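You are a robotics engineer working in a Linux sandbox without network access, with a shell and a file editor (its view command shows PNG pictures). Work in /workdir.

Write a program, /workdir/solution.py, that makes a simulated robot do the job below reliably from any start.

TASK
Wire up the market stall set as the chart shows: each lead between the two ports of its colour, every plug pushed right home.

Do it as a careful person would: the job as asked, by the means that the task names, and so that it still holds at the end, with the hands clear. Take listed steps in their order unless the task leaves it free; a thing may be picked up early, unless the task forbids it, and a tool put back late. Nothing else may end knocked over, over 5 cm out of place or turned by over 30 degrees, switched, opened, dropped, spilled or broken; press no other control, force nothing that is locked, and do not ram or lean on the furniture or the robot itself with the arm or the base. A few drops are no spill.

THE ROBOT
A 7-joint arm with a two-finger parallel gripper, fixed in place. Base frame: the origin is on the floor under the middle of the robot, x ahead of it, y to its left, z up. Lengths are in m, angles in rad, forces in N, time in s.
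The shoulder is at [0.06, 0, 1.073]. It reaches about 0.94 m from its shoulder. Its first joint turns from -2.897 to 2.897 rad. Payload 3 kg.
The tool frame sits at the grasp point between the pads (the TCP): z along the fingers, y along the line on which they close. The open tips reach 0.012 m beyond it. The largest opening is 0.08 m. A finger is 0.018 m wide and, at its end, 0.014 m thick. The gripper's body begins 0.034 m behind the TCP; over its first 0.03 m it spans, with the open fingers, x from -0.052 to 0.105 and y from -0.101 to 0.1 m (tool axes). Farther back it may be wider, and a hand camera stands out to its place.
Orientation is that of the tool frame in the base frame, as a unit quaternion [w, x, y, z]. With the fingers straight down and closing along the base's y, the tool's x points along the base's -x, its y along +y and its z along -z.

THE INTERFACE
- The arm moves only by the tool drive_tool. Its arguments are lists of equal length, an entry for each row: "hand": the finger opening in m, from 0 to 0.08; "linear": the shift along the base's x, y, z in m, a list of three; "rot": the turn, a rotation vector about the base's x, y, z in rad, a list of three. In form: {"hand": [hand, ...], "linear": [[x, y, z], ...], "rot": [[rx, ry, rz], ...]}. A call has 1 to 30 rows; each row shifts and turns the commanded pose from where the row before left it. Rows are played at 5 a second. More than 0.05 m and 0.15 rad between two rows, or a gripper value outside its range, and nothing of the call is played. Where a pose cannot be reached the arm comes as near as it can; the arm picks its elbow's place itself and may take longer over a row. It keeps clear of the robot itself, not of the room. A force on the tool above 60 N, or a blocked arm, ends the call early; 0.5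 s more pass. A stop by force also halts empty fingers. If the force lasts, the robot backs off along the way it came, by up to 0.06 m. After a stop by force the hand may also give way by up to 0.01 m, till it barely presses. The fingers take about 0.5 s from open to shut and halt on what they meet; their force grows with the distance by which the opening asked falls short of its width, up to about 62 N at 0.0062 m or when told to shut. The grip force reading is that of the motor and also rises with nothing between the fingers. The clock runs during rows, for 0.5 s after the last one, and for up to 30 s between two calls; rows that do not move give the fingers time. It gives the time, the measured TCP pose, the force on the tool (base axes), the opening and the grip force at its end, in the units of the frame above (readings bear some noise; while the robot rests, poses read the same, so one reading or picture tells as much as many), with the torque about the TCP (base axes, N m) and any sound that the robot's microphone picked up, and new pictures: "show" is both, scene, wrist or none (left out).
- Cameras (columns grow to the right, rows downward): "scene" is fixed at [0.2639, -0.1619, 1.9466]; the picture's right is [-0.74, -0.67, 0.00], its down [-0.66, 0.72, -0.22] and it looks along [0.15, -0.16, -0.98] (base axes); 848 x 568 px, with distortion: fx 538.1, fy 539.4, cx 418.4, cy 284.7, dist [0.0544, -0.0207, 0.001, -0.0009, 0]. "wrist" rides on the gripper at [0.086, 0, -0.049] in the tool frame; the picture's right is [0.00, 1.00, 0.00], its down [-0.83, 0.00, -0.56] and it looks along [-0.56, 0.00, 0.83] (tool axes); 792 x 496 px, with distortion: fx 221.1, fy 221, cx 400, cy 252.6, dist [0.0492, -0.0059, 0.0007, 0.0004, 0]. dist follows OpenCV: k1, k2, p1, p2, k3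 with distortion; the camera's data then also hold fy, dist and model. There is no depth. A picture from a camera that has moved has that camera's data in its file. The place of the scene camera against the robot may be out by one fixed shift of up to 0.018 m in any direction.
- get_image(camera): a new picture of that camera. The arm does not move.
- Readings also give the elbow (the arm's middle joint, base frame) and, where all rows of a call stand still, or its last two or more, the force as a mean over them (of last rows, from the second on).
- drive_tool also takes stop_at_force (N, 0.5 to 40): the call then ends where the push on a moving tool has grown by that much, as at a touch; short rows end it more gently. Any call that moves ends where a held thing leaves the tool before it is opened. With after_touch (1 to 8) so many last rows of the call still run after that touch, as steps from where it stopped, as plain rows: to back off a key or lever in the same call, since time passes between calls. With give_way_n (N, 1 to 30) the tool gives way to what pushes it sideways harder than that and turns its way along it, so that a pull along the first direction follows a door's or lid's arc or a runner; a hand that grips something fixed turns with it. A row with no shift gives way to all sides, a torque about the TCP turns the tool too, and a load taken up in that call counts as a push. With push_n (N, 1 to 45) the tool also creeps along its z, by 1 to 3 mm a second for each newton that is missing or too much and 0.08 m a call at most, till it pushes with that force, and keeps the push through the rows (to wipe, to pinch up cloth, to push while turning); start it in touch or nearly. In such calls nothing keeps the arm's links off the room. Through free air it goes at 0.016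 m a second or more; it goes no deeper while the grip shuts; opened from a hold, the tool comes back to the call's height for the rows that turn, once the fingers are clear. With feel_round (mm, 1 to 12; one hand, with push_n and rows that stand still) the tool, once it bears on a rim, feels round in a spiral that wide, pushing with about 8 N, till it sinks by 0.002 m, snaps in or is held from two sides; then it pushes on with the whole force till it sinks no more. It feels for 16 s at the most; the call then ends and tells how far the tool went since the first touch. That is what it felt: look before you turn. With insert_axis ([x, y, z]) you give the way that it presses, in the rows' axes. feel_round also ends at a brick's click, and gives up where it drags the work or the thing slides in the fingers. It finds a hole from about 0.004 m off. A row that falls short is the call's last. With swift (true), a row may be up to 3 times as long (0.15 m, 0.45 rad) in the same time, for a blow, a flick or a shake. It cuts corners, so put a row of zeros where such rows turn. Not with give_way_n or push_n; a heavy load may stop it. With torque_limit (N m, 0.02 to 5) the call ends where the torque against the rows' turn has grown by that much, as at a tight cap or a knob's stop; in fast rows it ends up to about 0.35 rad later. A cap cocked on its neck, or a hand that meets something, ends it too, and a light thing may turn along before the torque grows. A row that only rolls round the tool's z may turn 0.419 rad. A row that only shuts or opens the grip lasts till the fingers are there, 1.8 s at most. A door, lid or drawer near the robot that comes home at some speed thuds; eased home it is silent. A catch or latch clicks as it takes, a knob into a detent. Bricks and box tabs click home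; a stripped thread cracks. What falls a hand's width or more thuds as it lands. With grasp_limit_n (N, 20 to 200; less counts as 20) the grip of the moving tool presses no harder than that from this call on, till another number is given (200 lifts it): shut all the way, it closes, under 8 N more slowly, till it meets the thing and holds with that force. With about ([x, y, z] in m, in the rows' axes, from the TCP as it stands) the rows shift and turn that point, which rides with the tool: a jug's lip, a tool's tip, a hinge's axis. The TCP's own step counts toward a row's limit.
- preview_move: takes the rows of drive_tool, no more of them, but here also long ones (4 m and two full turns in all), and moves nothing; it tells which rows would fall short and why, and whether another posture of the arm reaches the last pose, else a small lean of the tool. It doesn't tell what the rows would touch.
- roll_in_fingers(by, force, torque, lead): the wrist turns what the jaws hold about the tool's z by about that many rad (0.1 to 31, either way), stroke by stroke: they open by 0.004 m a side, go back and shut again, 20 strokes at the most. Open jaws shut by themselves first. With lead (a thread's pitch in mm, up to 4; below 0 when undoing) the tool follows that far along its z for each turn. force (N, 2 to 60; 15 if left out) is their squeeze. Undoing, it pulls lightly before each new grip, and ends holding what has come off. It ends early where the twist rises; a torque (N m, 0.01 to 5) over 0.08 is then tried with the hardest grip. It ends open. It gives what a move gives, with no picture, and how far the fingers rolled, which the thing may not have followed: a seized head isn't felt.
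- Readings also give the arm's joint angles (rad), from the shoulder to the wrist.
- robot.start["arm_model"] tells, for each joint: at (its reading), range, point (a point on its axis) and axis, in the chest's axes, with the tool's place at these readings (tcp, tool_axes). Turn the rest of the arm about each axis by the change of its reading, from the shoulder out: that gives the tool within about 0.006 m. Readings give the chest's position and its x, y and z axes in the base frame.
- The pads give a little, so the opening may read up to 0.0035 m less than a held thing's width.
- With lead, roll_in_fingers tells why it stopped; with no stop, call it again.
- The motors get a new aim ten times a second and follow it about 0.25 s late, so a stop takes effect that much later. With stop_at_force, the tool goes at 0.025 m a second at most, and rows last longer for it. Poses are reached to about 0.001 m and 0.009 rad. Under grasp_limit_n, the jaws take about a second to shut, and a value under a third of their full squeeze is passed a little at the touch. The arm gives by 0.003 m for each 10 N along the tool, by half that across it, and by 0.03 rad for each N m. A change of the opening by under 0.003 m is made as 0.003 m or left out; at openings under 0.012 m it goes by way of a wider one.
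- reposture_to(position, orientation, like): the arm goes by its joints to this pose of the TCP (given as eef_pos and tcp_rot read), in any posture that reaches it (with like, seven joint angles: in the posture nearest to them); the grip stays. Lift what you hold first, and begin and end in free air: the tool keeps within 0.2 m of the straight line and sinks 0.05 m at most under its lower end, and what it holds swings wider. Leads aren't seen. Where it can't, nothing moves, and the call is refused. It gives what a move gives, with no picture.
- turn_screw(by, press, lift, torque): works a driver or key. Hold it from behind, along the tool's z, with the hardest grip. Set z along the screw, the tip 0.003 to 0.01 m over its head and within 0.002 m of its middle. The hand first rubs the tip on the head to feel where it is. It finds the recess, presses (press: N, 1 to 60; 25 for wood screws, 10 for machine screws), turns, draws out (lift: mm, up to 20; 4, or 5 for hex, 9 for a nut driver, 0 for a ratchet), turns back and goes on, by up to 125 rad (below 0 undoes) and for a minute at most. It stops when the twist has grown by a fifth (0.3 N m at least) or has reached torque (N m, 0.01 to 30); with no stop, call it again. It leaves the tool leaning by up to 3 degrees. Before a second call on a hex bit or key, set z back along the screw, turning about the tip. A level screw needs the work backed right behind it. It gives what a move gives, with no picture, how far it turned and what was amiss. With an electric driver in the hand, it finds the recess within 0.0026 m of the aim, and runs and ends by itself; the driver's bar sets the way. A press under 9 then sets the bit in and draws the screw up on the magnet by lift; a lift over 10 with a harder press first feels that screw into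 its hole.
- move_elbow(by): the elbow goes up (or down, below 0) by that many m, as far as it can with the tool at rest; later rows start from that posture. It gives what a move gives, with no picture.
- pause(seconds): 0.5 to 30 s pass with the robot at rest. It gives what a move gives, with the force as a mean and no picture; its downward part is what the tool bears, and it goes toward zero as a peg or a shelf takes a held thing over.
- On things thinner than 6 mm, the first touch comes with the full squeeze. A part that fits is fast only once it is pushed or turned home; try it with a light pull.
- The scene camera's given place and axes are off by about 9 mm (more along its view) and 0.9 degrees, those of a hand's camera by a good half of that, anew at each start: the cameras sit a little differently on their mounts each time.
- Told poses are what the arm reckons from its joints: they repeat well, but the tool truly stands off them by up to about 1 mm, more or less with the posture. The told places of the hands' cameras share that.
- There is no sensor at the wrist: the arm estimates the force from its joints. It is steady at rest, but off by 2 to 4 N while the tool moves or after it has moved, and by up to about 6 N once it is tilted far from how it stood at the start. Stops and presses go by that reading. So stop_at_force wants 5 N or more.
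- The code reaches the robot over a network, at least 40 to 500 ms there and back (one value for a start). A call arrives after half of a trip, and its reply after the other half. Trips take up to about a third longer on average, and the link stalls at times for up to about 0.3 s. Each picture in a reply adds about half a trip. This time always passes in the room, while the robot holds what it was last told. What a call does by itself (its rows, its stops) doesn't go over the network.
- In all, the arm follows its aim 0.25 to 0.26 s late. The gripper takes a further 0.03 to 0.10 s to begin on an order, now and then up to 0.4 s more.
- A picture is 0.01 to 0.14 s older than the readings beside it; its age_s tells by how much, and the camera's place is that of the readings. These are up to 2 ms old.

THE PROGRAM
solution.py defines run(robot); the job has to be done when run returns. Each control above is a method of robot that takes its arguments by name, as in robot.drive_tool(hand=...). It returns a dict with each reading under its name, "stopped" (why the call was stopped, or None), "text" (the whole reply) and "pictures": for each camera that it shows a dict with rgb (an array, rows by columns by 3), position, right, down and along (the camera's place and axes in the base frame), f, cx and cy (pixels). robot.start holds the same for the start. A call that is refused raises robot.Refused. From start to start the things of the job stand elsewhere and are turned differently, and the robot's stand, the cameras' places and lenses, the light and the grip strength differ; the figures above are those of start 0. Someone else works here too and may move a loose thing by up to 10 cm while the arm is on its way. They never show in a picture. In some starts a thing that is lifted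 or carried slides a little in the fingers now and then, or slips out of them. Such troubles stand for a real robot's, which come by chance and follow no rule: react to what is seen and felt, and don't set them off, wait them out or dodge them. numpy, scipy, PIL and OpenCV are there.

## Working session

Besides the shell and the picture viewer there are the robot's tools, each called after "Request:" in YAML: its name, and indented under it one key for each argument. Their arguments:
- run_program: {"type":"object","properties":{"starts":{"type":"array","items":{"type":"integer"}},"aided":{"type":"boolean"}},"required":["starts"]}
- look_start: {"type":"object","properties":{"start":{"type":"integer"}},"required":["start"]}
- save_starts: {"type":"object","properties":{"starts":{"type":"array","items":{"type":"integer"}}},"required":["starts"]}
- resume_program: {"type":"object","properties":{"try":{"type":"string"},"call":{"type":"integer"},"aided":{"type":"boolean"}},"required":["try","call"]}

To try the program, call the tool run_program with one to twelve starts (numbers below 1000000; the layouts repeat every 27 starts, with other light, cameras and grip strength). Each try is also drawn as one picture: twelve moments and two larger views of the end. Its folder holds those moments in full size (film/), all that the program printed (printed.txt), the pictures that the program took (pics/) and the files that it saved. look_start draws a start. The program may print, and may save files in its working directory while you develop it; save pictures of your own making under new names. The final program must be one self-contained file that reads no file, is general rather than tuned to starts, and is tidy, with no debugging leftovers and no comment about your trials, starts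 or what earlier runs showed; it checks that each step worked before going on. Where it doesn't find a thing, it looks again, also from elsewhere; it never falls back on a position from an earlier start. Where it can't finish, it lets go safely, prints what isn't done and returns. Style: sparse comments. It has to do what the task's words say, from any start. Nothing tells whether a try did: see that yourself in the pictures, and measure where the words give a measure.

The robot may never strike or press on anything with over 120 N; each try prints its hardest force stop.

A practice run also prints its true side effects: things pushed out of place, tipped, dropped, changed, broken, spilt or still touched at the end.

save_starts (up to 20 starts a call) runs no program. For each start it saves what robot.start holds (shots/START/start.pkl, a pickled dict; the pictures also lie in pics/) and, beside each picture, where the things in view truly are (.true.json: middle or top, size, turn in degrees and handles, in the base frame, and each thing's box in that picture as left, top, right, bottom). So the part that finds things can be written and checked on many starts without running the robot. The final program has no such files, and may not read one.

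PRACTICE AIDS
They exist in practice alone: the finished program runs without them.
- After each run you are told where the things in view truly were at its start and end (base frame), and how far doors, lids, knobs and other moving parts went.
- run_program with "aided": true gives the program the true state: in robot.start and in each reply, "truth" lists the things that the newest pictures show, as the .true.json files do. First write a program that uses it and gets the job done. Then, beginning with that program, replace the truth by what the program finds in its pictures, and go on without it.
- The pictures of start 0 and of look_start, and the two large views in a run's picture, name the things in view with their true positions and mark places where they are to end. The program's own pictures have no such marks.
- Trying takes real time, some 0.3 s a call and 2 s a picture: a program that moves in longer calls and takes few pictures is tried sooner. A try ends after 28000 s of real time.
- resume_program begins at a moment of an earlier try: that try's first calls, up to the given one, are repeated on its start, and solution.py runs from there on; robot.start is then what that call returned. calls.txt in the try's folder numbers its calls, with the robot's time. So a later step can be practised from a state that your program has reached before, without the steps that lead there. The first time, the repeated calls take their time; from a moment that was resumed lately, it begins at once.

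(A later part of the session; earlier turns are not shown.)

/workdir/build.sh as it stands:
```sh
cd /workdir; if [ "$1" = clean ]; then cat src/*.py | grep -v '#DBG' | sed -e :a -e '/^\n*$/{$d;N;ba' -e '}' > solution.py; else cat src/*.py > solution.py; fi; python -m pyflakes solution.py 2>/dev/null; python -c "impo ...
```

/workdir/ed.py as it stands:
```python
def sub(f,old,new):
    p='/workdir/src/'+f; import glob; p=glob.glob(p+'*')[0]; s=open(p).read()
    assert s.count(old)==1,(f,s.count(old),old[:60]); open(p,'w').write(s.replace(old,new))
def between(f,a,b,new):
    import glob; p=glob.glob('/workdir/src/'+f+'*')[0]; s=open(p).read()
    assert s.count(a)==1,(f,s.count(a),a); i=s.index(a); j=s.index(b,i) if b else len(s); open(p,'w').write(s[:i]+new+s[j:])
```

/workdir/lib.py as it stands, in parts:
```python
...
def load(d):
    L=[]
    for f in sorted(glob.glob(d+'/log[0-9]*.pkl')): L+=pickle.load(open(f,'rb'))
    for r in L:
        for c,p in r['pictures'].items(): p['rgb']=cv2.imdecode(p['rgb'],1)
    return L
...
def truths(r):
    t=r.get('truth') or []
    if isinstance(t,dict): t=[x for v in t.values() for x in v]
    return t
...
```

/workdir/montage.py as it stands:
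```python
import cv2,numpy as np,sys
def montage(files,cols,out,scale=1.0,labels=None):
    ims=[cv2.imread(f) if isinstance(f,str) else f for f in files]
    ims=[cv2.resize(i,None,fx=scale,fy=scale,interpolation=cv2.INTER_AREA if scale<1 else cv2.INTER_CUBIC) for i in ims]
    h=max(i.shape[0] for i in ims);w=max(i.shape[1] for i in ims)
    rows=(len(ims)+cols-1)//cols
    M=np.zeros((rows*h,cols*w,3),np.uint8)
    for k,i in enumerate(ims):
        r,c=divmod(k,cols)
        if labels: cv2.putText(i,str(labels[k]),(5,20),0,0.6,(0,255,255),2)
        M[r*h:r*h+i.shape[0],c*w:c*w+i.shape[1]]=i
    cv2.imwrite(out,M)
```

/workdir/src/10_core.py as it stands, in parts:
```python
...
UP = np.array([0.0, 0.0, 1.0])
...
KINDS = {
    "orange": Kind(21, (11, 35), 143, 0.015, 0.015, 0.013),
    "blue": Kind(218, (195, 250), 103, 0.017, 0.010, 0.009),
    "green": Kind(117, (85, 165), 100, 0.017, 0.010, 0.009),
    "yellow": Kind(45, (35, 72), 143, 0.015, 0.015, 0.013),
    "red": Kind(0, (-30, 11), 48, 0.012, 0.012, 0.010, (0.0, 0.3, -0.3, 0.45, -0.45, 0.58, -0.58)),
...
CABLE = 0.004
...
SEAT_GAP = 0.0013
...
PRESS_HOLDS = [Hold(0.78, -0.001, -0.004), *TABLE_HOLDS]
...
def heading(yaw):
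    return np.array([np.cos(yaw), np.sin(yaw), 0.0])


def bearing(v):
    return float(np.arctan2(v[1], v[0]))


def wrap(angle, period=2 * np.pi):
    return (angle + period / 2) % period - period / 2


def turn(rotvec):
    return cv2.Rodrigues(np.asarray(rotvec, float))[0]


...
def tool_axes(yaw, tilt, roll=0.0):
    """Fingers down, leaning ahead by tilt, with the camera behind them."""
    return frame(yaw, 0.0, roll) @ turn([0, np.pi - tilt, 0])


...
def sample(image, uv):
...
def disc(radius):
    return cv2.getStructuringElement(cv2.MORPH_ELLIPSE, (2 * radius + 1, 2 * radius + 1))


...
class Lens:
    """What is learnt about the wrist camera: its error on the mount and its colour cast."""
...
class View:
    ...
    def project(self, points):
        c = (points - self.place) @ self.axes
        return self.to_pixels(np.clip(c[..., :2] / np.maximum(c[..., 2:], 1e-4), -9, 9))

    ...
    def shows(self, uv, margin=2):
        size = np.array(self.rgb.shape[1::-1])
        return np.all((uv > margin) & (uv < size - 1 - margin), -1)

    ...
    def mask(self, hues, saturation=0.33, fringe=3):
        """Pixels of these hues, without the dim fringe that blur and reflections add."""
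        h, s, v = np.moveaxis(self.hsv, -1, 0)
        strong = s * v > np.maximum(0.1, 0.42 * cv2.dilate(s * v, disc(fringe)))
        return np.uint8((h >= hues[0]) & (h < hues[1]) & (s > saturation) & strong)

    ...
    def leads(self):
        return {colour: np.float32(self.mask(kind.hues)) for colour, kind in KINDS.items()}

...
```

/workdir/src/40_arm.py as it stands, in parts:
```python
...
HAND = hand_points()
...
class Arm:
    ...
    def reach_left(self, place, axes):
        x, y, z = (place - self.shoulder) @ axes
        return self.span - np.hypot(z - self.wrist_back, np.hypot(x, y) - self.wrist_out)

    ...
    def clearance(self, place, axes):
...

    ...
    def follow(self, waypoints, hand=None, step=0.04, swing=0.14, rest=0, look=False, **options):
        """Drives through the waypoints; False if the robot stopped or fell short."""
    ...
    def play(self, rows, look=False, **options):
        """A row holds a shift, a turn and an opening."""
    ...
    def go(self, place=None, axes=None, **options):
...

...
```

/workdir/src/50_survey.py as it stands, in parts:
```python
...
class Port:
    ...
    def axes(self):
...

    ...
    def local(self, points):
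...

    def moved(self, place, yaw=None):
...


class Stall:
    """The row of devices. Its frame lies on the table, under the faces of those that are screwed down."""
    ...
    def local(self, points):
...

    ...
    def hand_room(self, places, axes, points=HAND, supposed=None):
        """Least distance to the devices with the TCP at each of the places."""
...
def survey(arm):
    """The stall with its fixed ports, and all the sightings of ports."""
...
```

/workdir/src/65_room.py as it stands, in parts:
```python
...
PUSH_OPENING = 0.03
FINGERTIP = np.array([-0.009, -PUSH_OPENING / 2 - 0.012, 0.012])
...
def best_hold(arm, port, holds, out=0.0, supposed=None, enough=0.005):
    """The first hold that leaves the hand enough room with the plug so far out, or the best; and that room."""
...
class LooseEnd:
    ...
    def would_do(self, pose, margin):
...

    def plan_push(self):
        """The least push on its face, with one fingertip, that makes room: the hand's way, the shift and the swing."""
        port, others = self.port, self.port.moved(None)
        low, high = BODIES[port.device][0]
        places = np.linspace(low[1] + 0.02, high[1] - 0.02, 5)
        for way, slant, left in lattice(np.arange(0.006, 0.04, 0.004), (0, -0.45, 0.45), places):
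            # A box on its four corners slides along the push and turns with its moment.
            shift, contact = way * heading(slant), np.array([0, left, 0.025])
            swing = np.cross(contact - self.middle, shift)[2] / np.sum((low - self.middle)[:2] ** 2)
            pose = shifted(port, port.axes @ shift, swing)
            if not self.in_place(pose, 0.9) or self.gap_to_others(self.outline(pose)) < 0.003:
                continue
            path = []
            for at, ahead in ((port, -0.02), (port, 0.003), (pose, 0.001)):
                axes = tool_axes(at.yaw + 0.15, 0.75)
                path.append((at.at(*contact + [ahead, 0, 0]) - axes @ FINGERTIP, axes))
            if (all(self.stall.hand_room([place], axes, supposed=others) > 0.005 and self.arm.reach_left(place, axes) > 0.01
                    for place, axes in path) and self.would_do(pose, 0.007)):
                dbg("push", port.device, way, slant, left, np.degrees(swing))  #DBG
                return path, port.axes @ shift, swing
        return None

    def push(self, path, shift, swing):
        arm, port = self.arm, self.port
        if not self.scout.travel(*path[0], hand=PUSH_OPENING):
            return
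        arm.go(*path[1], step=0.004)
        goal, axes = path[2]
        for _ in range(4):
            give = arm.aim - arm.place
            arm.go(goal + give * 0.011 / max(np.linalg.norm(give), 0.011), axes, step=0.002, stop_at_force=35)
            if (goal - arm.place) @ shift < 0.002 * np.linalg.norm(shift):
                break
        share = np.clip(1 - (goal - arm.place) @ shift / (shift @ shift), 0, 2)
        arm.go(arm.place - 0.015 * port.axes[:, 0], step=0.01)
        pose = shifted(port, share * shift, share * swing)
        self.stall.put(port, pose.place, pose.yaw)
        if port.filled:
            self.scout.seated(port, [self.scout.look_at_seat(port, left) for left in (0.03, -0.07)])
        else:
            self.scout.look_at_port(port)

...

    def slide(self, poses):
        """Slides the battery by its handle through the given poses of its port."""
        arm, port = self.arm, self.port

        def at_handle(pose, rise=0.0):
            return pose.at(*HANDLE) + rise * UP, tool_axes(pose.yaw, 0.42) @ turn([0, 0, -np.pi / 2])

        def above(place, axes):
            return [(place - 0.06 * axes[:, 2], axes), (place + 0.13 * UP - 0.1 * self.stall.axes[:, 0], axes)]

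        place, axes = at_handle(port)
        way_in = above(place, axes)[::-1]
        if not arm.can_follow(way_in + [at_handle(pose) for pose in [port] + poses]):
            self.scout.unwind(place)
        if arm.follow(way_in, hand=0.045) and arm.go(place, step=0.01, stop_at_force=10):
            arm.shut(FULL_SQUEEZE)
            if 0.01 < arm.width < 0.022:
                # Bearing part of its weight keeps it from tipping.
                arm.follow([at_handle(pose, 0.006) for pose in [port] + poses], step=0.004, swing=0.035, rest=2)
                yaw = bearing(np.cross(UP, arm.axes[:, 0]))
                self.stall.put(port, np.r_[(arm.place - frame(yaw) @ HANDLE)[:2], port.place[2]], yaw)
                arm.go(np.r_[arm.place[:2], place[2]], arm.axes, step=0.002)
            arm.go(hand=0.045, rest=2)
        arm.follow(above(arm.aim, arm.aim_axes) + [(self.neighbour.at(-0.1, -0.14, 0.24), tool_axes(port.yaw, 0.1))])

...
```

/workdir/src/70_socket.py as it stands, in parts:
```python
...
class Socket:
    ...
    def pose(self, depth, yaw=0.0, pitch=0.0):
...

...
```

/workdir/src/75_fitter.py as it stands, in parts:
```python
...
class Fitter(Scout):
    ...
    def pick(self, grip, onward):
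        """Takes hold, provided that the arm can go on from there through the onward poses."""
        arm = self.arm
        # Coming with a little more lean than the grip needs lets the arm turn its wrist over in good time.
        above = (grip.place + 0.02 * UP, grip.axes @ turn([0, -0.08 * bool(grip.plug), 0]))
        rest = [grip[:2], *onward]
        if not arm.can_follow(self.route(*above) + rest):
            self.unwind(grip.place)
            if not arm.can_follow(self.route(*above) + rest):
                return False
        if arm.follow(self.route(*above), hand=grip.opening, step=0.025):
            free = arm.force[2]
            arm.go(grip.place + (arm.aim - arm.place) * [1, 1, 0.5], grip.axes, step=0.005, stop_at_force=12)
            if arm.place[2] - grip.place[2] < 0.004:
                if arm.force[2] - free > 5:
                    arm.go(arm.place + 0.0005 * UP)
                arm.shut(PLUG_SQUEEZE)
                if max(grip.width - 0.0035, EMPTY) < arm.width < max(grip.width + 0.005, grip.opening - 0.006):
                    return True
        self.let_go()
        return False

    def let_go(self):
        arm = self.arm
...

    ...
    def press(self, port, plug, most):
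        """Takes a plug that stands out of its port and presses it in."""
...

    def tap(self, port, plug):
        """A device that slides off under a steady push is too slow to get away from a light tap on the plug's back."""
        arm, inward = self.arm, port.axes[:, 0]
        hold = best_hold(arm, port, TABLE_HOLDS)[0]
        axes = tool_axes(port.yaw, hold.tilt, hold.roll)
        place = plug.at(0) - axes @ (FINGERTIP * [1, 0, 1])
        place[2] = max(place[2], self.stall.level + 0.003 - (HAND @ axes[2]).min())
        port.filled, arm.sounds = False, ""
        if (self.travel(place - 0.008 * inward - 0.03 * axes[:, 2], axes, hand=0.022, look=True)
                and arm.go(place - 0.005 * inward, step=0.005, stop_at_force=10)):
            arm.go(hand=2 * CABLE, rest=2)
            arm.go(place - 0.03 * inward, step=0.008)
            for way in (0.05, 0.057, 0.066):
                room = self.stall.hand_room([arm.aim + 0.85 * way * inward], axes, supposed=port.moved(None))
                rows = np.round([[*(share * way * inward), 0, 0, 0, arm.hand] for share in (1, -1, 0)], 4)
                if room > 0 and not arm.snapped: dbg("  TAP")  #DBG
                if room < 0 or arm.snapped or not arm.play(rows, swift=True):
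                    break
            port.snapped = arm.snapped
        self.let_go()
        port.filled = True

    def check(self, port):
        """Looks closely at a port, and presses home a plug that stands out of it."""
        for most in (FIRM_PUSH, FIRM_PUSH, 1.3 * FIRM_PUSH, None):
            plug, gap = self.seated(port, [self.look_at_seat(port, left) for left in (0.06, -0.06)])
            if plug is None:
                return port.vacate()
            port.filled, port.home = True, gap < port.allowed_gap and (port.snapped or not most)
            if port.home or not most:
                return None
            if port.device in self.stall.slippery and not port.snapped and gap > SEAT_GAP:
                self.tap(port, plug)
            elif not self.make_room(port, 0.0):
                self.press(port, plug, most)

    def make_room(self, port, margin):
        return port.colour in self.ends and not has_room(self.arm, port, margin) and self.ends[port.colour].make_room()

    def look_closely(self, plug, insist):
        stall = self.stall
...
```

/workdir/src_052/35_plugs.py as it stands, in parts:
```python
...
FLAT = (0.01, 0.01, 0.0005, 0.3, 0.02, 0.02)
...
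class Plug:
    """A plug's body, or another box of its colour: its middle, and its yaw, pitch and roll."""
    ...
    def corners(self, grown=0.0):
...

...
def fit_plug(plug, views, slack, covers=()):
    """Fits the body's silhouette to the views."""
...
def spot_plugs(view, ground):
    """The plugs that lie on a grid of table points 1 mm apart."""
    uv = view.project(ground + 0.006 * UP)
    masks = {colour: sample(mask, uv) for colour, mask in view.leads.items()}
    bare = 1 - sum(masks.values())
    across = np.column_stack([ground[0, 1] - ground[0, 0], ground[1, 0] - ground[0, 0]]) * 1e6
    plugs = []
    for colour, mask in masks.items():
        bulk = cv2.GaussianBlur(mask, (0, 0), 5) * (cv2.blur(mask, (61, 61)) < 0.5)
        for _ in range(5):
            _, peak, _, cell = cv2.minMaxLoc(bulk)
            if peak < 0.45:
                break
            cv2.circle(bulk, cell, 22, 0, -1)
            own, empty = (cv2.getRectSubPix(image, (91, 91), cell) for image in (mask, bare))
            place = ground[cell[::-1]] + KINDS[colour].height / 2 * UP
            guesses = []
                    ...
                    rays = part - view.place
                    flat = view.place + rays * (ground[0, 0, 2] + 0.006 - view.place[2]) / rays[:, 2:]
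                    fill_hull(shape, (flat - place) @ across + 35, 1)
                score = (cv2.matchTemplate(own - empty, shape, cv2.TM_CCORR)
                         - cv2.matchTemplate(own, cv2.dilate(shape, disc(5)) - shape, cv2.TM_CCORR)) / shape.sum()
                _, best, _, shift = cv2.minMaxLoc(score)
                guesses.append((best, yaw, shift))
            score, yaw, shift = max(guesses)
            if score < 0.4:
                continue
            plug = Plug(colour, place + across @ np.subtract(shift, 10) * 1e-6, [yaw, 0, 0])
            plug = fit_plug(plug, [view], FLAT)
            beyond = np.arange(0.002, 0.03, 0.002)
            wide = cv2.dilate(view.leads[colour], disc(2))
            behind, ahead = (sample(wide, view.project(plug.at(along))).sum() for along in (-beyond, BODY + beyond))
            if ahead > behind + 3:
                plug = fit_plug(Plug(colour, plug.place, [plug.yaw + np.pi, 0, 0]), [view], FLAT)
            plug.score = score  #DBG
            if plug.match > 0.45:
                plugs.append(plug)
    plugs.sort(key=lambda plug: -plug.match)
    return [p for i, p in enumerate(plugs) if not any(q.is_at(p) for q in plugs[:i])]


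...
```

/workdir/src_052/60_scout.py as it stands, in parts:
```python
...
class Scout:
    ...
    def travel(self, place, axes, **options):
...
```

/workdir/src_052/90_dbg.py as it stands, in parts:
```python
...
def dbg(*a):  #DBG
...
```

```bash
cd /workdir && awk '/#360 /{c++} c==1' runs/056_start2032/dbg.txt | grep -v "^      d" | grep -A1 " P " | grep -v "^--" | cut -c1-110 | sed -n 1,40p; cat t48.py; cat show.py
```

```text
   #360 t=1419.5 [0.7144 0.0758 0.8467] err [-0.3 -0.7 -0.1] F [ 0.51 -1.47  0.81] w 0.0797 0.1 P  
  plugs b[-120.  282.] -30 m1.00 g[-177.   68.] -35 m1.00 g[-129.  139.] -34 m1.00 b[-144.  197.] -21 m0.97
   #361 t=1423.7 [0.6913 0.0506 0.8068] err [-0.1 -0.7 -0.2] F [ 0.67 -0.46  0.17] w 0.0398 0.0 P  
  plug [-144.2  197.2   -0.2] [-21.7   2.9  -0.1] 0.99
   #365 t=1435.9 [ 0.7577 -0.0228  0.8188] err [ 0.3 -0.3  0.1] F [-0.78 -0.09 -1.17] w 0.0163 21.6 P  
  sight [[-1.14, -0.02], [-0.48, -0.01], [-0.23, 0.06]] [[-2.8, 0.5, 1.0]]
   #385 t=1464.5 [0.7288 0.0657 0.8468] err [-0.8 -0.8 -0. ] F [ 0.92 -2.43 -1.54] w 0.0801 0.1 P  
  plugs g[-177.   68.] -35 m1.00 g[-129.  139.] -34 m0.73
   #386 t=1470.9 [0.7418 0.1709 0.8915] err [-0.1 -0.7 -0.3] F [-0.17 -1.46  0.73] w 0.0801 0.1 P  
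  plugs
   #387 t=1486.0 [ 0.5526 -0.0993  0.8913] err [-0.2 -0.4 -0.5] F [0.7  0.44 0.4 ] w 0.0801 0.0 P  
  plugs y[-164. -153.] -9 m1.00 y[-156.  -68.] -6 m1.00 g[-178.   67.] -35 m0.99
   #388 t=1501.1 [ 0.364  -0.3695  0.8917] err [ 0.2 -0.1 -0.1] F [-0.63  0.05  0.25] w 0.0801 0.0 P  
  plugs y[-164. -155.] -9 m1.00 r[ -76. -304.] 2 m1.00
   #389 t=1507.3 [ 0.3694 -0.483   0.8915] err [-0.2  0.2 -0.3] F [-0.07 -0.21  0.39] w 0.0801 0.1 P  
  plugs r[ -74. -305.] 3 m1.00
   #390 t=1518.9 [ 0.5125 -0.2786  0.8918] err [-0.3 -0.3 -0. ] F [-0.75 -0.89  0.2 ] w 0.0801 0.0 P  
  plugs y[-156.  -69.] -6 m1.00 r[ -74. -303.] 1 m1.00 y[-163. -153.] -9 m0.98
   #391 t=1534.3 [0.7072 0.0003 0.8916] err [-0.4 -0.1 -0.2] F [-1.17 -1.55 -0.21] w 0.0801 0.1 P  
  plugs g[-177.   68.] -35 m1.00
   #392 t=1545.9 [0.8197 0.2157 0.8916] err [-0.2 -0.5 -0.2] F [ 0.27 -1.03 -0.54] w 0.0801 0.1 P  
  plugs
   #393 t=1568.7 [ 0.4973 -0.196   0.8463] err [-0.4  0.1 -0.5] F [ 1.41 -1.13  0.17] w 0.0801 0.1 P  
  plugs g[-178.   66.] -34 m1.00 y[-156.  -69.] -5 m1.00 y[-164. -153.] -9 m0.99
   #394 t=1572.9 [ 0.472  -0.2272  0.809 ] err [-0.2 -0.5 -0.4] F [ 0.09 -1.49  0.18] w 0.0399 0.0 P  
  plug [-163.5 -153.6   -0.5] [-9.1  2.8  0.1] 0.99
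   #398 t=1587.2 [ 0.5563 -0.3034  0.8167] err [-0.6 -0.6 -0.2] F [ 0.36 -0.57  0.53] w 0.0143 22.4 P  
  sight [[-2.39, -1.3], [-1.77, -1.09]] [[0.4, -2.5, -1.4]]
   #415 t=1611.7 [ 0.498  -0.2006  0.8469] err [-1.1 -0.8  0.1] F [ 0.07 -0.64 -0.53] w 0.0797 0.2 P  
  plugs g[-178.   65.] -33 m1.00 y[-146.  -66.] 39 m0.99
   #416 t=1616.0 [ 0.5329 -0.1769  0.81  ] err [-0.1 -0.7  0.6] F [-0.58 -1.51  0.38] w 0.0398 0.0 P  
  plug [-145.9  -65.9   -0.1] [38.9  5.8 -0.3] 0.99
   #420 t=1628.8 [ 0.6411 -0.1848  0.8163] err [ 0.3 -0.2 -0.2] F [-0.1  -0.64 -1.22] w 0.0143 21.9 P  
  sight [] [[-2.5, -2.5, 0.2]]
   #421 t=1633.5 [ 0.6862 -0.1188  0.8162] err [-0.2  0.1 -0.3] F [ 0.12 -1.   -0.15] w 0.0143 22.2 P  
  sight [] []
   #422 t=1640.0 [ 0.6148 -0.2221  0.816 ] err [-0.3 -0.6 -0.5] F [ 1.   -0.7   1.09] w 0.0143 21.8 P  
  sight [] [[-3.0, -3.4, 0.3]]
   #440 t=1666.9 [ 0.5568 -0.0788  0.8469] err [-0.6 -0.5  0.1] F [ 0.53 -0.16 -0.6 ] w 0.0801 0.2 P  
  plugs g[-178.   66.] -34 m1.00
from lib import *
ims=[];lab=[]
for a in sys.argv[1:]:
    d,ns=a.split(':'); d=glob.glob('runs/'+d.replace('_','_start'))[0]
    for n in map(int,ns.split(',')):
        L=pickle.load(open(d+'/log%02d.pkl'%(n//50),'rb')); 
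        while 'wrist' not in L[n%50]['pictures']:
            n-=1; L=pickle.load(open(d+'/log%02d.pkl'%(n//50),'rb'))
        im=cv2.imdecode(L[n%50]['pictures']['wrist']['rgb'],1)[::-1,::-1,::-1]
        ims.append(im[:300,200:590].copy()); lab.append('%s:%d'%(a.split(':')[0],n))
montage(ims,6,'viz/a.png',0.66,labels=lab)
from lib import *
d=sys.argv[1]; L=load(d)
idx=[i for i,r in enumerate(L) if 'wrist' in r['pictures']]
if len(sys.argv)>2:
    sel=eval(sys.argv[2]); idx=[i for i in idx if i in sel]
sc=float(sys.argv[3]) if len(sys.argv)>3 else 0.6
print(idx)
montage([L[i]['pictures']['wrist']['rgb'][::-1,::-1,::-1].copy() for i in idx],int(1600//(792*sc)),'viz/a.png',sc,labels=idx)
```

```bash
cd /workdir && cat > t55.py <<'E'
from lib import *
d='runs/056_start2032'
ims=[]
for n in (385,386,392):
    L=pickle.load(open(d+'/log%02d.pkl'%(n//50),'rb'))
    im=cv2.imdecode(L[n%50]['pictures']['wrist']['rgb'],1)[::-1,::-1,::-1]
    ims.append(cv2.resize(im[220:440,280:530].copy(),None,fx=2,fy=2,interpolation=cv2.INTER_CUBIC))
cv2.imwrite('viz/a.png',np.hstack(ims))
E
python t55.py; cat lib.py | head -60
```

```text
import glob,pickle,sys
exec(''.join(open(f).read() for f in sorted(glob.glob('/workdir/src/*.py'))))
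from montage import montage
np.set_printoptions(suppress=True, linewidth=200, precision=4)
def load(d):
    L=[]
    for f in sorted(glob.glob(d+'/log[0-9]*.pkl')): L+=pickle.load(open(f,'rb'))
    for r in L:
        for c,p in r['pictures'].items(): p['rgb']=cv2.imdecode(p['rgb'],1)
    return L
def setup(d):
    L=load(d); S=pickle.load(open(d+'/survey.pkl','rb'))
    lens=Lens(); lens.error=S['error']; lens.white=S['white']
    st=Stall(np.array([p[1] for p in S['ports'][1:-1]]))
    for i in (0,-1): st.ports[i].place,st.ports[i].yaw=S['ports'][i][1:]
    return L,lens,st
def truths(r):
    t=r.get('truth') or []
    if isinstance(t,dict): t=[x for v in t.values() for x in v]
    return t
def true_seat(r,port):
    for x in truths(r):
        if x['name']==port.colour+' plug':
            k=KINDS[port.colour]; l=port.local(np.array(x['centre']))+[(0.038-k.nose)/2,0,0]
            if np.linalg.norm(l)<0.02: return l,x
def draw_box(im,v,port,box,k,col=(255,0,255)):
    C=lattice(*zip(*box))
    for a,b in itertools.combinations(C,2):
        if (a!=b).sum()==1:
            P=port.place+np.linspace(a,b,12)@port.axes.T
            cv2.polylines(im,[np.int32(((v.project(P)+0.5)*k-0.5)*16)],False,col,1,cv2.LINE_AA,4)
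```

View /workdir/viz/a.png

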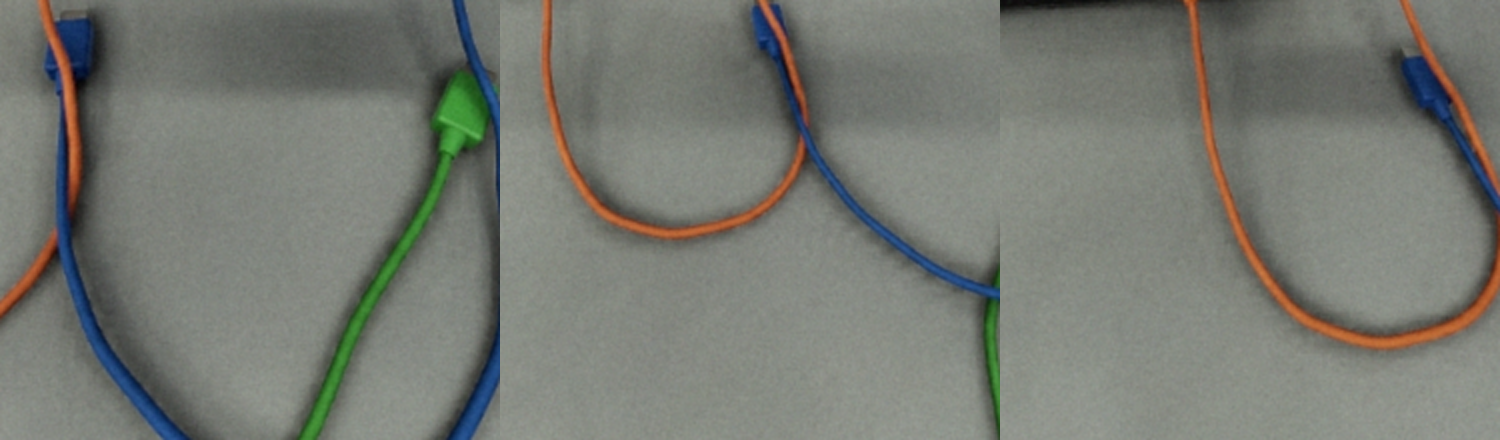

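```bash
cd /workdir && cat > t56.py <<'E'
from lib import *
d='runs/056_start2032'
S=pickle.load(open(d+'/survey.pkl','rb'))
lens=Lens(); lens.error=S['error']; lens.white=S['white']
st=Stall(np.array([p[1] for p in S['ports'][1:-1]]))
ims=[]
for n in (385,386,391,392):
    r=pickle.load(open(d+'/log%02d.pkl'%(n//50),'rb'))[n%50]
    p=r['pictures']['wrist']; p['rgb']=cv2.imdecode(p['rgb'],1); v=View(p,lens)
    left=st.local(np.array(r['eef_pos']))[1]
    ahead, side = np.mgrid[-0.34:0.02:0.001, left - 0.22:left + 0.22:0.001]
    ground = st.origin + np.stack([ahead, side, 0 * side], -1) @ st.axes.T
    m=sample(v.leads['blue'],v.project(ground+0.006*UP))
    T=[x for x in truths(r) if x['name']=='blue plug' and x['centre'][2]<0.75][0]; l=st.local(np.array(T['centre']))
    c=np.int32([(l[0]+0.34)*1e3,(l[1]-left+0.22)*1e3])
    b=cv2.GaussianBlur(m,(0,0),5)
    print(n,l,left,b[c[0]-20:c[0]+20,c[1]-20:c[1]+20].max(),[(q.colour,q.match,q.score) for q in spot_plugs(v,ground)])
    print(fit_plug(Plug('blue',np.array(T['centre'])-0.0045*heading(np.radians(T['yaw']+90)),[np.radians(T['yaw']+90),0,0]),[v],FLAT).match)
    o=sample(v.leads['orange'],v.project(ground+0.006*UP))
    ims.append(cv2.resize(np.uint8(np.dstack([m,0*m,o])*255)[c[0]-50:c[0]+40,c[1]-40:c[1]+40],None,fx=4,fy=4))
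cv2.imwrite('viz/a.png',np.hstack(ims))
E
python t56.py
```

```text
385 [-0.1004  0.3017  0.0042] 0.23569831152808035 0.766902 [('green', np.float64(1.0), 0.5891613960266113), ('green', np.float64(0.7272727272727273), 0.49154284596443176)]
0.7846153846153846
386 [-0.1004  0.3017  0.0042] 0.32937699853432084 0.66689885 [('green', np.float64(0.8571428571428571), 0.5436527729034424), ('orange', np.float64(0.5), 0.5572365522384644)]
0.5714285714285714
391 [-0.1004  0.3017  0.0042] 0.16971762614067584 0.91710633 [('green', np.float64(1.0), 0.6178271174430847), ('orange', np.float64(0.45098039215686275), 0.6432355642318726)]
0.6911764705882353
392 [-0.1004  0.3017  0.0042] 0.41072018781087416 0.86701566 [('orange', np.float64(0.5581395348837209), 0.4598929286003113), ('orange', np.float64(0.48936170212765956), 0.4778176546096802), ('orange', np.float64(0.46511627906976744), 0.7255043983459473)]
0.5333333333333333
```

View /workdir/viz/a.png

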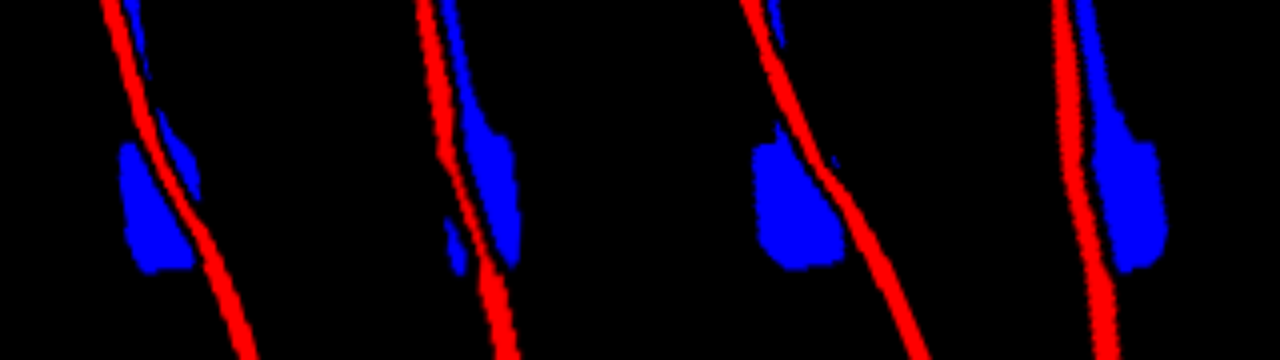

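```bash
cd /workdir && for f in $(grep -l "^slide" runs/0[3-5]*/dbg.txt); do echo "== $f"; grep -A7 "^slide" $f | awk '/^slide/{printf "\n%s %s %.0f :",$2,$3,$4} /^   #/{for(i=1;i<=NF;i++) if($i=="w") printf " %s/%s",$(i+1),$(i+2)}' | head -5; echo; grep "^handle" $f | awk '{printf "%.0f ",$3}'; echo; done 2>/dev/null | cut -c1-150 | head -60; grep -c "^push drawer" runs/0[3-5]*/dbg.txt | grep -v ":0"
```

```text
== runs/030_start7/dbg.txt

0.0 -0.05 32 : 0.045/0.0 0.045/0.1 0.0138/58.1 0.0148/58.2 0.0143/58.3 0.045/0.0
-0.01 0.0 8 : 0.045/0.1 0.045/0.0 0.0138/58.3 0.0138/57.5 0.0138/58.1 0.0447/0.0
-34 -34 -10 -4 -14 
== runs/036_start7/dbg.txt

-0.02 -0.04 32 : 0.045/0.1 0.045/0.2 0.0138/58.4 0.0138/58.1 0.0138/58.5 0.0447/0.0
-34 -34 -6 -14 
== runs/046_start7/dbg.txt

0.0 -0.05 32 : 0.045/0.1 0.045/0.0 0.0138/58.5 0.014/58.0 0.0138/57.2 0.0447/0.0
-34 -34 -10 -16 
== runs/052_start2033/dbg.txt

0.0 -0.03 20 : 0.0451/0.0 0.0451/0.1 0.0138/46.2 0.0138/46.0 0.0138/46.4 0.0449/0.0
-22 -22 
== runs/055_start2033/dbg.txt

0.0 -0.03 20 : 0.0451/0.0 0.0451/0.1 0.0138/45.6 0.0138/46.6 0.0138/46.1 0.0449/0.1
-22 -22 
== runs/056_start2032/dbg.txt

0.0 -0.04 32 : 0.0451/0.1 0.0451/0.1 0.0139/22.4 0.0219/22.5 0.0218/22.2 0.0447/0.1
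-0.02 -0.02 24 : 0.0447/0.0 0.0447/0.1 0.0139/21.8 0.0199/22.0 0.0197/21.5 0.0454/0.1
-0.01 -0.01 20 : 0.0451/0.0 0.0451/0.1 0.0139/21.2 0.0189/21.9 0.0184/22.7 0.0451/0.0
-0.01 -0.01 20 : 0.0451/0.0 0.0451/0.0 0.0139/22.0 0.0189/21.9 0.0184/21.8 0.0451/0.0

-32 -32 -26 -22 -20 -16 -16 -16 -16 -16 -16 -16 -16 -16 -16 -16 
runs/030_start12/dbg.txt:2
runs/030_start7/dbg.txt:1
runs/036_start7/dbg.txt:1
runs/046_start7/dbg.txt:1
runs/052_start2037/dbg.txt:1
runs/056_start2032/dbg.txt:2
```

```bash
cd /workdir && cp -r src src_056 && python - <<'E'
from ed import *
sub('65','''                # Bearing part of its weight keeps it from tipping.
                arm.follow([at_handle(pose, 0.006) for pose in [port] + poses], step=0.004, swing=0.035, rest=2)
                yaw = bearing(np.cross(UP, arm.axes[:, 0]))
''','''                # Bearing part of its weight keeps it from tipping.
                lag = self.drag([at_handle(pose, 0.006) for pose in [port] + poses], wrap(poses[-1].yaw - port.yaw))
                yaw = bearing(np.cross(UP, arm.axes[:, 0])) - lag
''')
sub('65','''    def slide(self, poses):''','''    def drag(self, path, swing):
        """A handle that lags behind the turn prises the fingers apart; the hand turns farther by that lag."""
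        arm, square, lag = self.arm, self.arm.width, 0.0
        place, axes = path[-1]
        for _ in range(4):
            arm.follow(path, step=0.004, swing=0.035, rest=2)
            allowed, lag = lag, np.copysign(min((arm.width - square) / 0.018, 0.6), swing)
            if abs(lag - allowed) < 0.05:
                break
            path = [(place + (arm.aim - arm.place) * [1, 1, 0], axes @ turn([0, 0, -lag]))]
        return lag

    def slide(self, poses):''')
sub('65','''            path = []
            for at, ahead in ((port, -0.02), (port, 0.003), (pose, 0.001)):
                axes = tool_axes(at.yaw + 0.15, 0.75)
                path.append((at.at(*contact + [ahead, 0, 0]) - axes @ FINGERTIP, axes))
            if (all(self.stall.hand_room([place], axes, supposed=others) > 0.005 and self.arm.reach_left(place, axes) > 0.01
                    for place, axes in path) and self.would_do(pose, 0.007)):
                dbg("push", port.device, way, slant, left, np.degrees(swing))  #DBG
                return path, port.axes @ shift, swing
''','''            axes = tool_axes(port.yaw + max(swing, 0) + 0.15, 0.75)
            path = [at.at(*contact + [ahead, 0, 0]) - axes @ FINGERTIP
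                    for at, ahead in ((port, -0.02), (port, 0.003), (pose, 0.001))]
            if (self.stall.hand_room(path, axes, supposed=others) > 0.005 and self.arm.reach_left(path[2], axes) > 0.01
                    and self.would_do(pose, 0.007)):
                dbg("push", port.device, way, slant, left, np.degrees(swing))  #DBG
                return path, axes, port.axes @ shift, swing
''')
between('65','''    def push(self, path, shift, swing):''','''        share = np.clip(''','''    def push(self, path, axes, shift, swing):
        arm, port, goal = self.arm, self.port, path[2]
        if not self.scout.travel(path[0], axes, hand=PUSH_OPENING):
            return
        arm.go(path[1], step=0.004)
        for _ in range(8):
            # The arm gives like a spring, so an aim that is never far ahead of it bounds the force.
            start, way = arm.place, goal + arm.aim - 2 * arm.place
            arm.go(start + way * 0.013 / max(np.linalg.norm(way), 0.013), step=0.002, stop_at_force=35)
            if min((goal - arm.place) @ shift / 4, (arm.place - start) @ shift) < 0.0005 * np.linalg.norm(shift):
                break
''')
E
grep -n "def between" -A8 ed.py; sed -n '/def push/,/def plan_slide/p' src/65_room.py
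```

```text
4:def between(f,a,b,new):
5-    import glob; p=glob.glob('/workdir/src/'+f+'*')[0]; s=open(p).read()
6-    assert s.count(a)==1,(f,s.count(a),a); i=s.index(a); j=s.index(b,i) if b else len(s); open(p,'w').write(s[:i]+new+s[j:])
    def push(self, path, axes, shift, swing):
        arm, port, goal = self.arm, self.port, path[2]
        if not self.scout.travel(path[0], axes, hand=PUSH_OPENING):
            return
        arm.go(path[1], step=0.004)
        for _ in range(8):
            # The arm gives like a spring, so an aim that is never far ahead of it bounds the force.
            start, way = arm.place, goal + arm.aim - 2 * arm.place
            arm.go(start + way * 0.013 / max(np.linalg.norm(way), 0.013), step=0.002, stop_at_force=35)
            if min((goal - arm.place) @ shift / 4, (arm.place - start) @ shift) < 0.0005 * np.linalg.norm(shift):
                break
        share = np.clip(1 - (goal - arm.place) @ shift / (shift @ shift), 0, 2)
        arm.go(arm.place - 0.015 * port.axes[:, 0], step=0.01)
        pose = shifted(port, share * shift, share * swing)
        self.stall.put(port, pose.place, pose.yaw)
        if port.filled:
            self.scout.seated(port, [self.scout.look_at_seat(port, left) for left in (0.03, -0.07)])
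        else:
            self.scout.look_at_port(port)

    def plan_slide(self):
```

```bash
cd /workdir && python - <<'E'
from ed import *
between('75','''    def tap(self, port, plug):''','''    def check(self, port):''','''    def tap_pose(self, port, plug):
        """The hand with its fingertips at the plug's back, and how far it has room to go on from there."""
        def room(axes):
            place = plug.at(0) - axes @ (FINGERTIP * [1, 0, 1])
            rise = max(self.stall.level + 0.003 - place[2] - (HAND @ axes[2]).min(), 0)
            place = place + rise * UP
            free = [way for way in np.arange(0, 0.022, 0.002) if rise < 0.004
                    and self.stall.hand_room([place + way * port.axes[:, 0]], axes, supposed=port.moved(None)) > 0]
            return place, axes, max(free, default=0)

        leans = itertools.product((0.55, 0.66, 0.78), (0, 0.25, -0.25, 0.45, -0.45))
        return max((room(tool_axes(port.yaw, *lean)) for lean in leans), key=lambda pose: pose[2])

    def tap(self, port, plug):
        """A device that slides off under a steady push is too slow to get away from a light tap on the plug's back."""
        arm, inward = self.arm, port.axes[:, 0]
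        place, axes, room = self.tap_pose(port, plug)
        if room < 0.011:
            return False
        arm.sounds = ""
        if (self.travel(place - 0.008 * inward - 0.03 * axes[:, 2], axes, hand=0.022, look=True)
                and arm.go(place - 0.005 * inward, step=0.005, stop_at_force=10)):
            arm.go(hand=2 * CABLE, rest=2)
            arm.go(place - 0.03 * inward, step=0.008)
            for way in np.minimum([0.05, 0.057, 0.064], 0.037 + 1.35 * room):
                rows = np.round([[*(share * way * inward), 0, 0, 0, arm.hand] for share in (1, -1, 0)], 4)
                if not arm.snapped: dbg("  TAP")  #DBG
                if arm.snapped or not arm.play(rows, swift=True):
                    break
            port.snapped = arm.snapped
        self.let_go()
        return True

''')
sub('75','''        arm = self.arm
        port.filled = False
        hold = best_hold(arm, port, PRESS_HOLDS)[0]''','''        arm = self.arm
        hold = best_hold(arm, port, PRESS_HOLDS)[0]''')
sub('75','''            self.let_go()
        port.filled = True

    def tap_pose''','''            self.let_go()

    def tap_pose''')
sub('75','''            if port.device in self.stall.slippery and not port.snapped and gap > SEAT_GAP:
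                self.tap(port, plug)
            elif not self.make_room(port, 0.0):
                self.press(port, plug, most)
''','''            if not self.make_room(port, 0.0):
                port.filled = False
                slides_off = port.device in self.stall.slippery and not port.snapped and gap > SEAT_GAP
                if not (slides_off and self.tap(port, plug)):
                    self.press(port, plug, most)
                port.filled = True
''')
sub('10','''        strong = s * v > np.maximum(0.1, 0.42 * cv2.dilate(s * v, disc(fringe)))
''','''        akin = (h > hues[0] - 55) & (h < hues[1] + 55)
        strong = s * v > np.maximum(0.1, 0.42 * cv2.dilate(s * v * akin, disc(fringe)))
''')
E
grep -n "\.mask(" src/*.py; cat > t57.py <<'E'
# regression of spot_plugs over logged steep views
from lib import *
import re
if len(sys.argv)>2: exec(''.join(open(f).read() for f in sorted(glob.glob('/workdir/%s/*.py'%sys.argv[2]))))
tot=Counter()
for d in sorted(sum((glob.glob('runs/%s*'%p) for p in sys.argv[1].split(',')),[])):
    S=pickle.load(open(d+'/survey.pkl','rb')); lens=Lens(); lens.error=S['error']; lens.white=S['white']
    st=Stall(np.array([p[1] for p in S['ports'][1:-1]]))
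    for i in (0,-1): st.ports[i].place,st.ports[i].yaw=S['ports'][i][1:]
    L=[]
    for f in sorted(glob.glob(d+'/log[0-9]*.pkl')): L+=pickle.load(open(f,'rb'))
    for n in map(int,re.findall(r'#(\d+) [^\n]*\n  plugs',open(d+'/dbg.txt').read())):
        r=L[n]; p=r['pictures']['wrist']; p['rgb']=cv2.imdecode(p['rgb'],1); v=View(p,lens)
        left=st.local(np.array(r['eef_pos']))[1]
        ahead, side = np.mgrid[-0.34:0.02:0.001, left - 0.22:left + 0.22:0.001]
        ground = st.origin + np.stack([ahead, side, 0 * side], -1) @ st.axes.T
        T=[]
        for x in truths(r):
            if x['name'].endswith(' plug'):
                c=x['name'].split()[0]; yaw=np.radians(x['yaw']+90)
                T.append(Plug(c,np.array(x['centre'])-(KINDS[c].nose-0.01)/2*heading(yaw),[yaw,0,0]))
        for q in st.ports: q.filled=any(t.colour==q.colour and np.linalg.norm(t.place-q.at(-0.014))<0.03 and t.place[2]>st.level+0.03 for t in T)
        def in_view(plug,m=0.19):
            sight = plug.place + np.outer(np.linspace(0, 0.5, 30), v.place - plug.place)
            return (abs(st.local(plug.place)[1] - left) < m and v.shows(v.project(plug.corners())).all() and st.clearance(sight) > 0.002)
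        P=[q for q in spot_plugs(v,ground) if in_view(q)]
        T=[t for t in T if t.place[2]<st.level+0.02]
        for t in T:
            if not in_view(t,0.18): continue
            m=[q for q in P if q.colour==t.colour and np.linalg.norm((q.place-t.place)[:2])<0.012]
            k='miss' if not m else ('ok' if abs(wrap(m[0].yaw-t.yaw))<0.35 else 'turned')+('' if m[0].match>0.45 else '_weak')
            tot[k]+=1
            if k in('miss','turned','turned_weak'): print(d[-4:],n,t.colour[0],k,end='; ')
        for q in P:
            if not any(q.colour==t.colour and np.linalg.norm((q.place-t.place)[:2])<0.012 for t in T):
                tot['false'+('' if q.match>0.45 else '_weak')+('_sure' if q.match>0.7 else '')+('' if st.free(q.colour) else '_idle')]+=1
print(); print(sorted(tot.items()))
E
(python t57.py 056,052 src_056 > o1.txt &  python t57.py 056,052 > o2.txt; wait); cat o1.txt o2.txt
```

```text
src/10_core.py:195:        return {colour: np.float32(self.mask(kind.hues)) for colour, kind in KINDS.items()}
src/20_ports.py:79:        for contour in cv2.findContours(view.mask(hues, 0.38, 6), cv2.RETR_EXTERNAL, cv2.CHAIN_APPROX_SIMPLE)[0]:
src/30_leads.py:7:    return {colour: view.mask(kind.hues, fringe=0) & bare for colour, kind in KINDS.items()}
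2026 16 b miss; 2029 15 o miss; 2030 22 b miss; 2030 63 r miss; 2032 385 b miss; 2032 386 b miss; 2032 387 g miss; 2032 391 b miss; 2032 391 g miss; 2032 392 b miss; 2032 440 g miss; 2032 441 b miss; 2032 442 g miss; 2032 446 b miss; 2032 446 g miss; 2032 447 b miss; 2032 471 b miss; 2039 18 o miss; 2039 38 g miss; 2041 212 g miss; 2044 166 b miss; 2044 189 b miss; 2044 238 b miss; 2045 59 g miss; 2045 89 g miss; 2046 18 y miss; 2046 38 y miss; 
[('miss', 27), ('ok', 936)]
2026 16 b miss; 2029 15 o miss; 2030 22 b miss; 2030 63 r miss; 2032 385 b miss; 2032 386 b miss; 2032 387 g miss; 2032 391 b miss; 2032 391 g miss; 2032 440 g miss; 2032 441 b miss; 2032 442 g miss; 2032 446 b miss; 2032 446 g miss; 2032 471 b miss; 2039 18 o miss; 2039 38 g miss; 2041 212 g miss; 2044 166 b miss; 2044 189 b miss; 2044 238 b miss; 2045 59 g miss; 2045 89 g miss; 2046 18 y miss; 2046 38 y miss; 
[('miss', 25), ('ok', 938)]
```

```bash
cd /workdir && python - <<'E'
from ed import *
sub('35','''    bare = 1 - sum(masks.values())
''','')
sub('35','''        bulk = cv2.GaussianBlur(mask''','''        bare = np.maximum(1 - mask - cv2.dilate(sum(masks.values()) - mask, disc(3)), 0)
        bulk = cv2.GaussianBlur(mask''')
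E
rm -rf srcA; cp -r src srcA; python - <<'E'
import os; os.chdir('/workdir')
from ed import *
sub('35','if score < 0.4:','if score < 0.25:')
sub('35','if plug.match > 0.45:','if plug.match > 0.3:')
E
(python t57.py 056,052 srcA > o1.txt &  python t57.py 056,052 > o2.txt; wait); cat o1.txt o2.txt
```

```text
2032 385 b miss; 2032 386 b miss; 2032 440 g miss; 2032 441 b miss; 2032 442 g miss; 2039 38 g miss; 2041 212 g miss; 2044 166 b miss; 2044 189 b miss; 2044 238 b miss; 2045 59 g miss; 2045 89 g miss; 2046 18 y miss; 2046 38 y miss; 
[('miss', 14), ('ok', 949)]
2044 166 b miss; 2044 189 b miss; 2044 238 b miss; 2046 18 y miss; 2046 38 y miss; 
[('miss', 5), ('ok', 958)]
```

```bash
cd /workdir && cat > t58.py <<'E'
from lib import *
ims=[]
for d,n,c in (('056_start2044',166,'blue'),('056_start2044',238,'blue'),('056_start2046',18,'yellow')):
    d='runs/'+d
    S=pickle.load(open(d+'/survey.pkl','rb'))
    lens=Lens(); lens.error=S['error']; lens.white=S['white']
    st=Stall(np.array([p[1] for p in S['ports'][1:-1]]))
    r=pickle.load(open(d+'/log%02d.pkl'%(n//50),'rb'))[n%50]
    print(st.local(np.array(r['eef_pos'])),[st.local(np.array(x['centre'])) for x in truths(r) if x['name']==c+' plug'])
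E
python t58.py; grep -A1 "#238 " runs/056_start2044/dbg.txt | cut -c1-150
```

```text
[-0.2421  0.2924  0.1154] [array([-0.0887,  0.15  ,  0.0046]), array([-0.0617,  0.0773,  0.0046])]
[-0.0916  0.0448  0.1148] [array([-0.0145,  0.2555,  0.0396]), array([-0.0369,  0.0895,  0.0046])]
[-0.2387 -0.174   0.1152] [array([-0.1053, -0.0348,  0.0072]), array([-0.0826, -0.1181,  0.0072])]
   #238 t=638.1 [0.5753 0.0515 0.8642] err [-0.3  0.6 -0.2] F [-1.24  1.89  0.34] w 0.0798 0.1 P  
  plugs
```

```bash
cd /workdir && sh build.sh; python lint.py | grep -v "unused local"
```

```text
2042 solution.py
undefined set()
unused set()
unread attrs {'off', 'score', 'grown'}
long lines 0
```

Request:
run_program:
  starts: [2032,2027]
  aided: true

```text
start 2032: the program ran to its end; ended at 1556 s after 521 calls; force stops 3, the hardest at 60 N; side effects: none; picture: runs/057_start2032/film.png
truly, at the start (base frame, m): orange lead middle [0.672, 0.229, 0.734]; orange plug middle [0.805, 0.24, 0.738], turned -105.0 degrees; orange plug middle [0.77, 0.158, 0.738], turned -101.0 degrees; blue lead middle [0.638, 0.146, 0.735]; blue plug middle [0.756, 0.1, 0.735], turned -131.0 degrees; blue plug middle [0.697, 0.037, 0.736], turned -131.0 degrees; green lead middle [0.595, 0.078, 0.733]; green plug middle [0.678, -0.017, 0.735], turned -159.0 degrees; green plug middle [0.598, -0.048, 0.735], turned -159.0 degrees; yellow lead middle [0.421, -0.127, 0.733]; yellow plug middle [0.539, -0.173, 0.738], turned -131.0 degrees; yellow plug middle [0.484, -0.239, 0.738], turned -134.0 degrees; red lead middle [0.402, -0.15, 0.734]; red plug middle [0.513, -0.206, 0.736], turned -134.0 degrees; red plug middle [0.453, -0.268, 0.736], turned -137.0 degrees
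truly, at the end (base frame, m): orange lead middle [0.784, 0.17, 0.748]; orange plug middle [0.905, 0.182, 0.77], turned -118.0 degrees; orange plug middle [0.874, 0.06, 0.77], turned -125.0 degrees; blue lead middle [0.715, 0.034, 0.75]; blue plug middle [0.839, 0.012, 0.77], turned -125.0 degrees; blue plug middle [0.773, -0.082, 0.77], turned -125.0 degrees; green lead middle [0.595, -0.142, 0.75]; green plug middle [0.738, -0.131, 0.77], turned -126.0 degrees; green plug middle [0.635, -0.279, 0.77], turned -125.0 degrees; yellow lead middle [0.552, -0.212, 0.748]; yellow plug middle [0.705, -0.182, 0.77], turned -124.0 degrees; yellow plug middle [0.577, -0.366, 0.77], turned -125.0 degrees; red lead middle [0.447, -0.419, 0.75]; red plug middle [0.541, -0.415, 0.77], turned -125.0 degrees; red plug middle [0.553, -0.523, 0.77], turned -134.0 degrees; battery pack middle [0.606, -0.631, 0.814], turned -135.0 degrees

start 2027: the program ran to its end; ended at 2257 s after 621 calls; force stops 0; side effects: none; picture: runs/057_start2027/film.png
truly, at the start (base frame, m): orange lead middle [0.576, 0.464, 0.749]; orange plug middle [0.703, 0.462, 0.754], turned -111.0 degrees; orange plug middle [0.673, 0.381, 0.754], turned -111.0 degrees; blue lead middle [0.534, 0.227, 0.749]; blue plug middle [0.634, 0.303, 0.751], turned -72.0 degrees; blue plug middle [0.66, 0.221, 0.751], turned -72.0 degrees; green lead middle [0.557, 0.046, 0.749]; green plug middle [0.669, 0.105, 0.751], turned -82.0 degrees; green plug middle [0.68, 0.019, 0.751], turned -82.0 degrees; yellow lead middle [0.572, -0.078, 0.749]; yellow plug middle [0.695, -0.046, 0.754], turned -95.0 degrees; yellow plug middle [0.687, -0.132, 0.754], turned -95.0 degrees; red lead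 middle [0.507, -0.255, 0.749]; red plug middle [0.605, -0.176, 0.752], turned -71.0 degrees; red plug middle [0.633, -0.257, 0.752], turned -71.0 degrees
truly, at the end (base frame, m): orange lead middle [0.649, 0.402, 0.765]; orange plug middle [0.752, 0.471, 0.786], turned -92.0 degrees; orange plug middle [0.778, 0.332, 0.787], turned -97.0 degrees; blue lead middle [0.648, 0.224, 0.766]; blue plug middle [0.77, 0.272, 0.786], turned -96.0 degrees; blue plug middle [0.757, 0.158, 0.786], turned -96.0 degrees; green lead middle [0.63, 0.019, 0.763]; green plug middle [0.751, 0.097, 0.786], turned -95.0 degrees; green plug middle [0.731, -0.081, 0.785], turned -97.0 degrees; yellow lead middle [0.63, -0.053, 0.767]; yellow plug middle [0.747, 0.038, 0.786], turned -96.0 degrees; yellow plug middle [0.723, -0.186, 0.786], turned -96.0 degrees; red lead middle [0.568, -0.261, 0.757]; red plug middle [0.714, -0.245, 0.786], turned -96.0 degrees; red plug middle [0.644, -0.341, 0.752], turned -100.0 degrees; battery pack middle [0.886, -0.405, 0.83], turned -101.0 degrees
Not done: no plug is home in the battery's red port.
```

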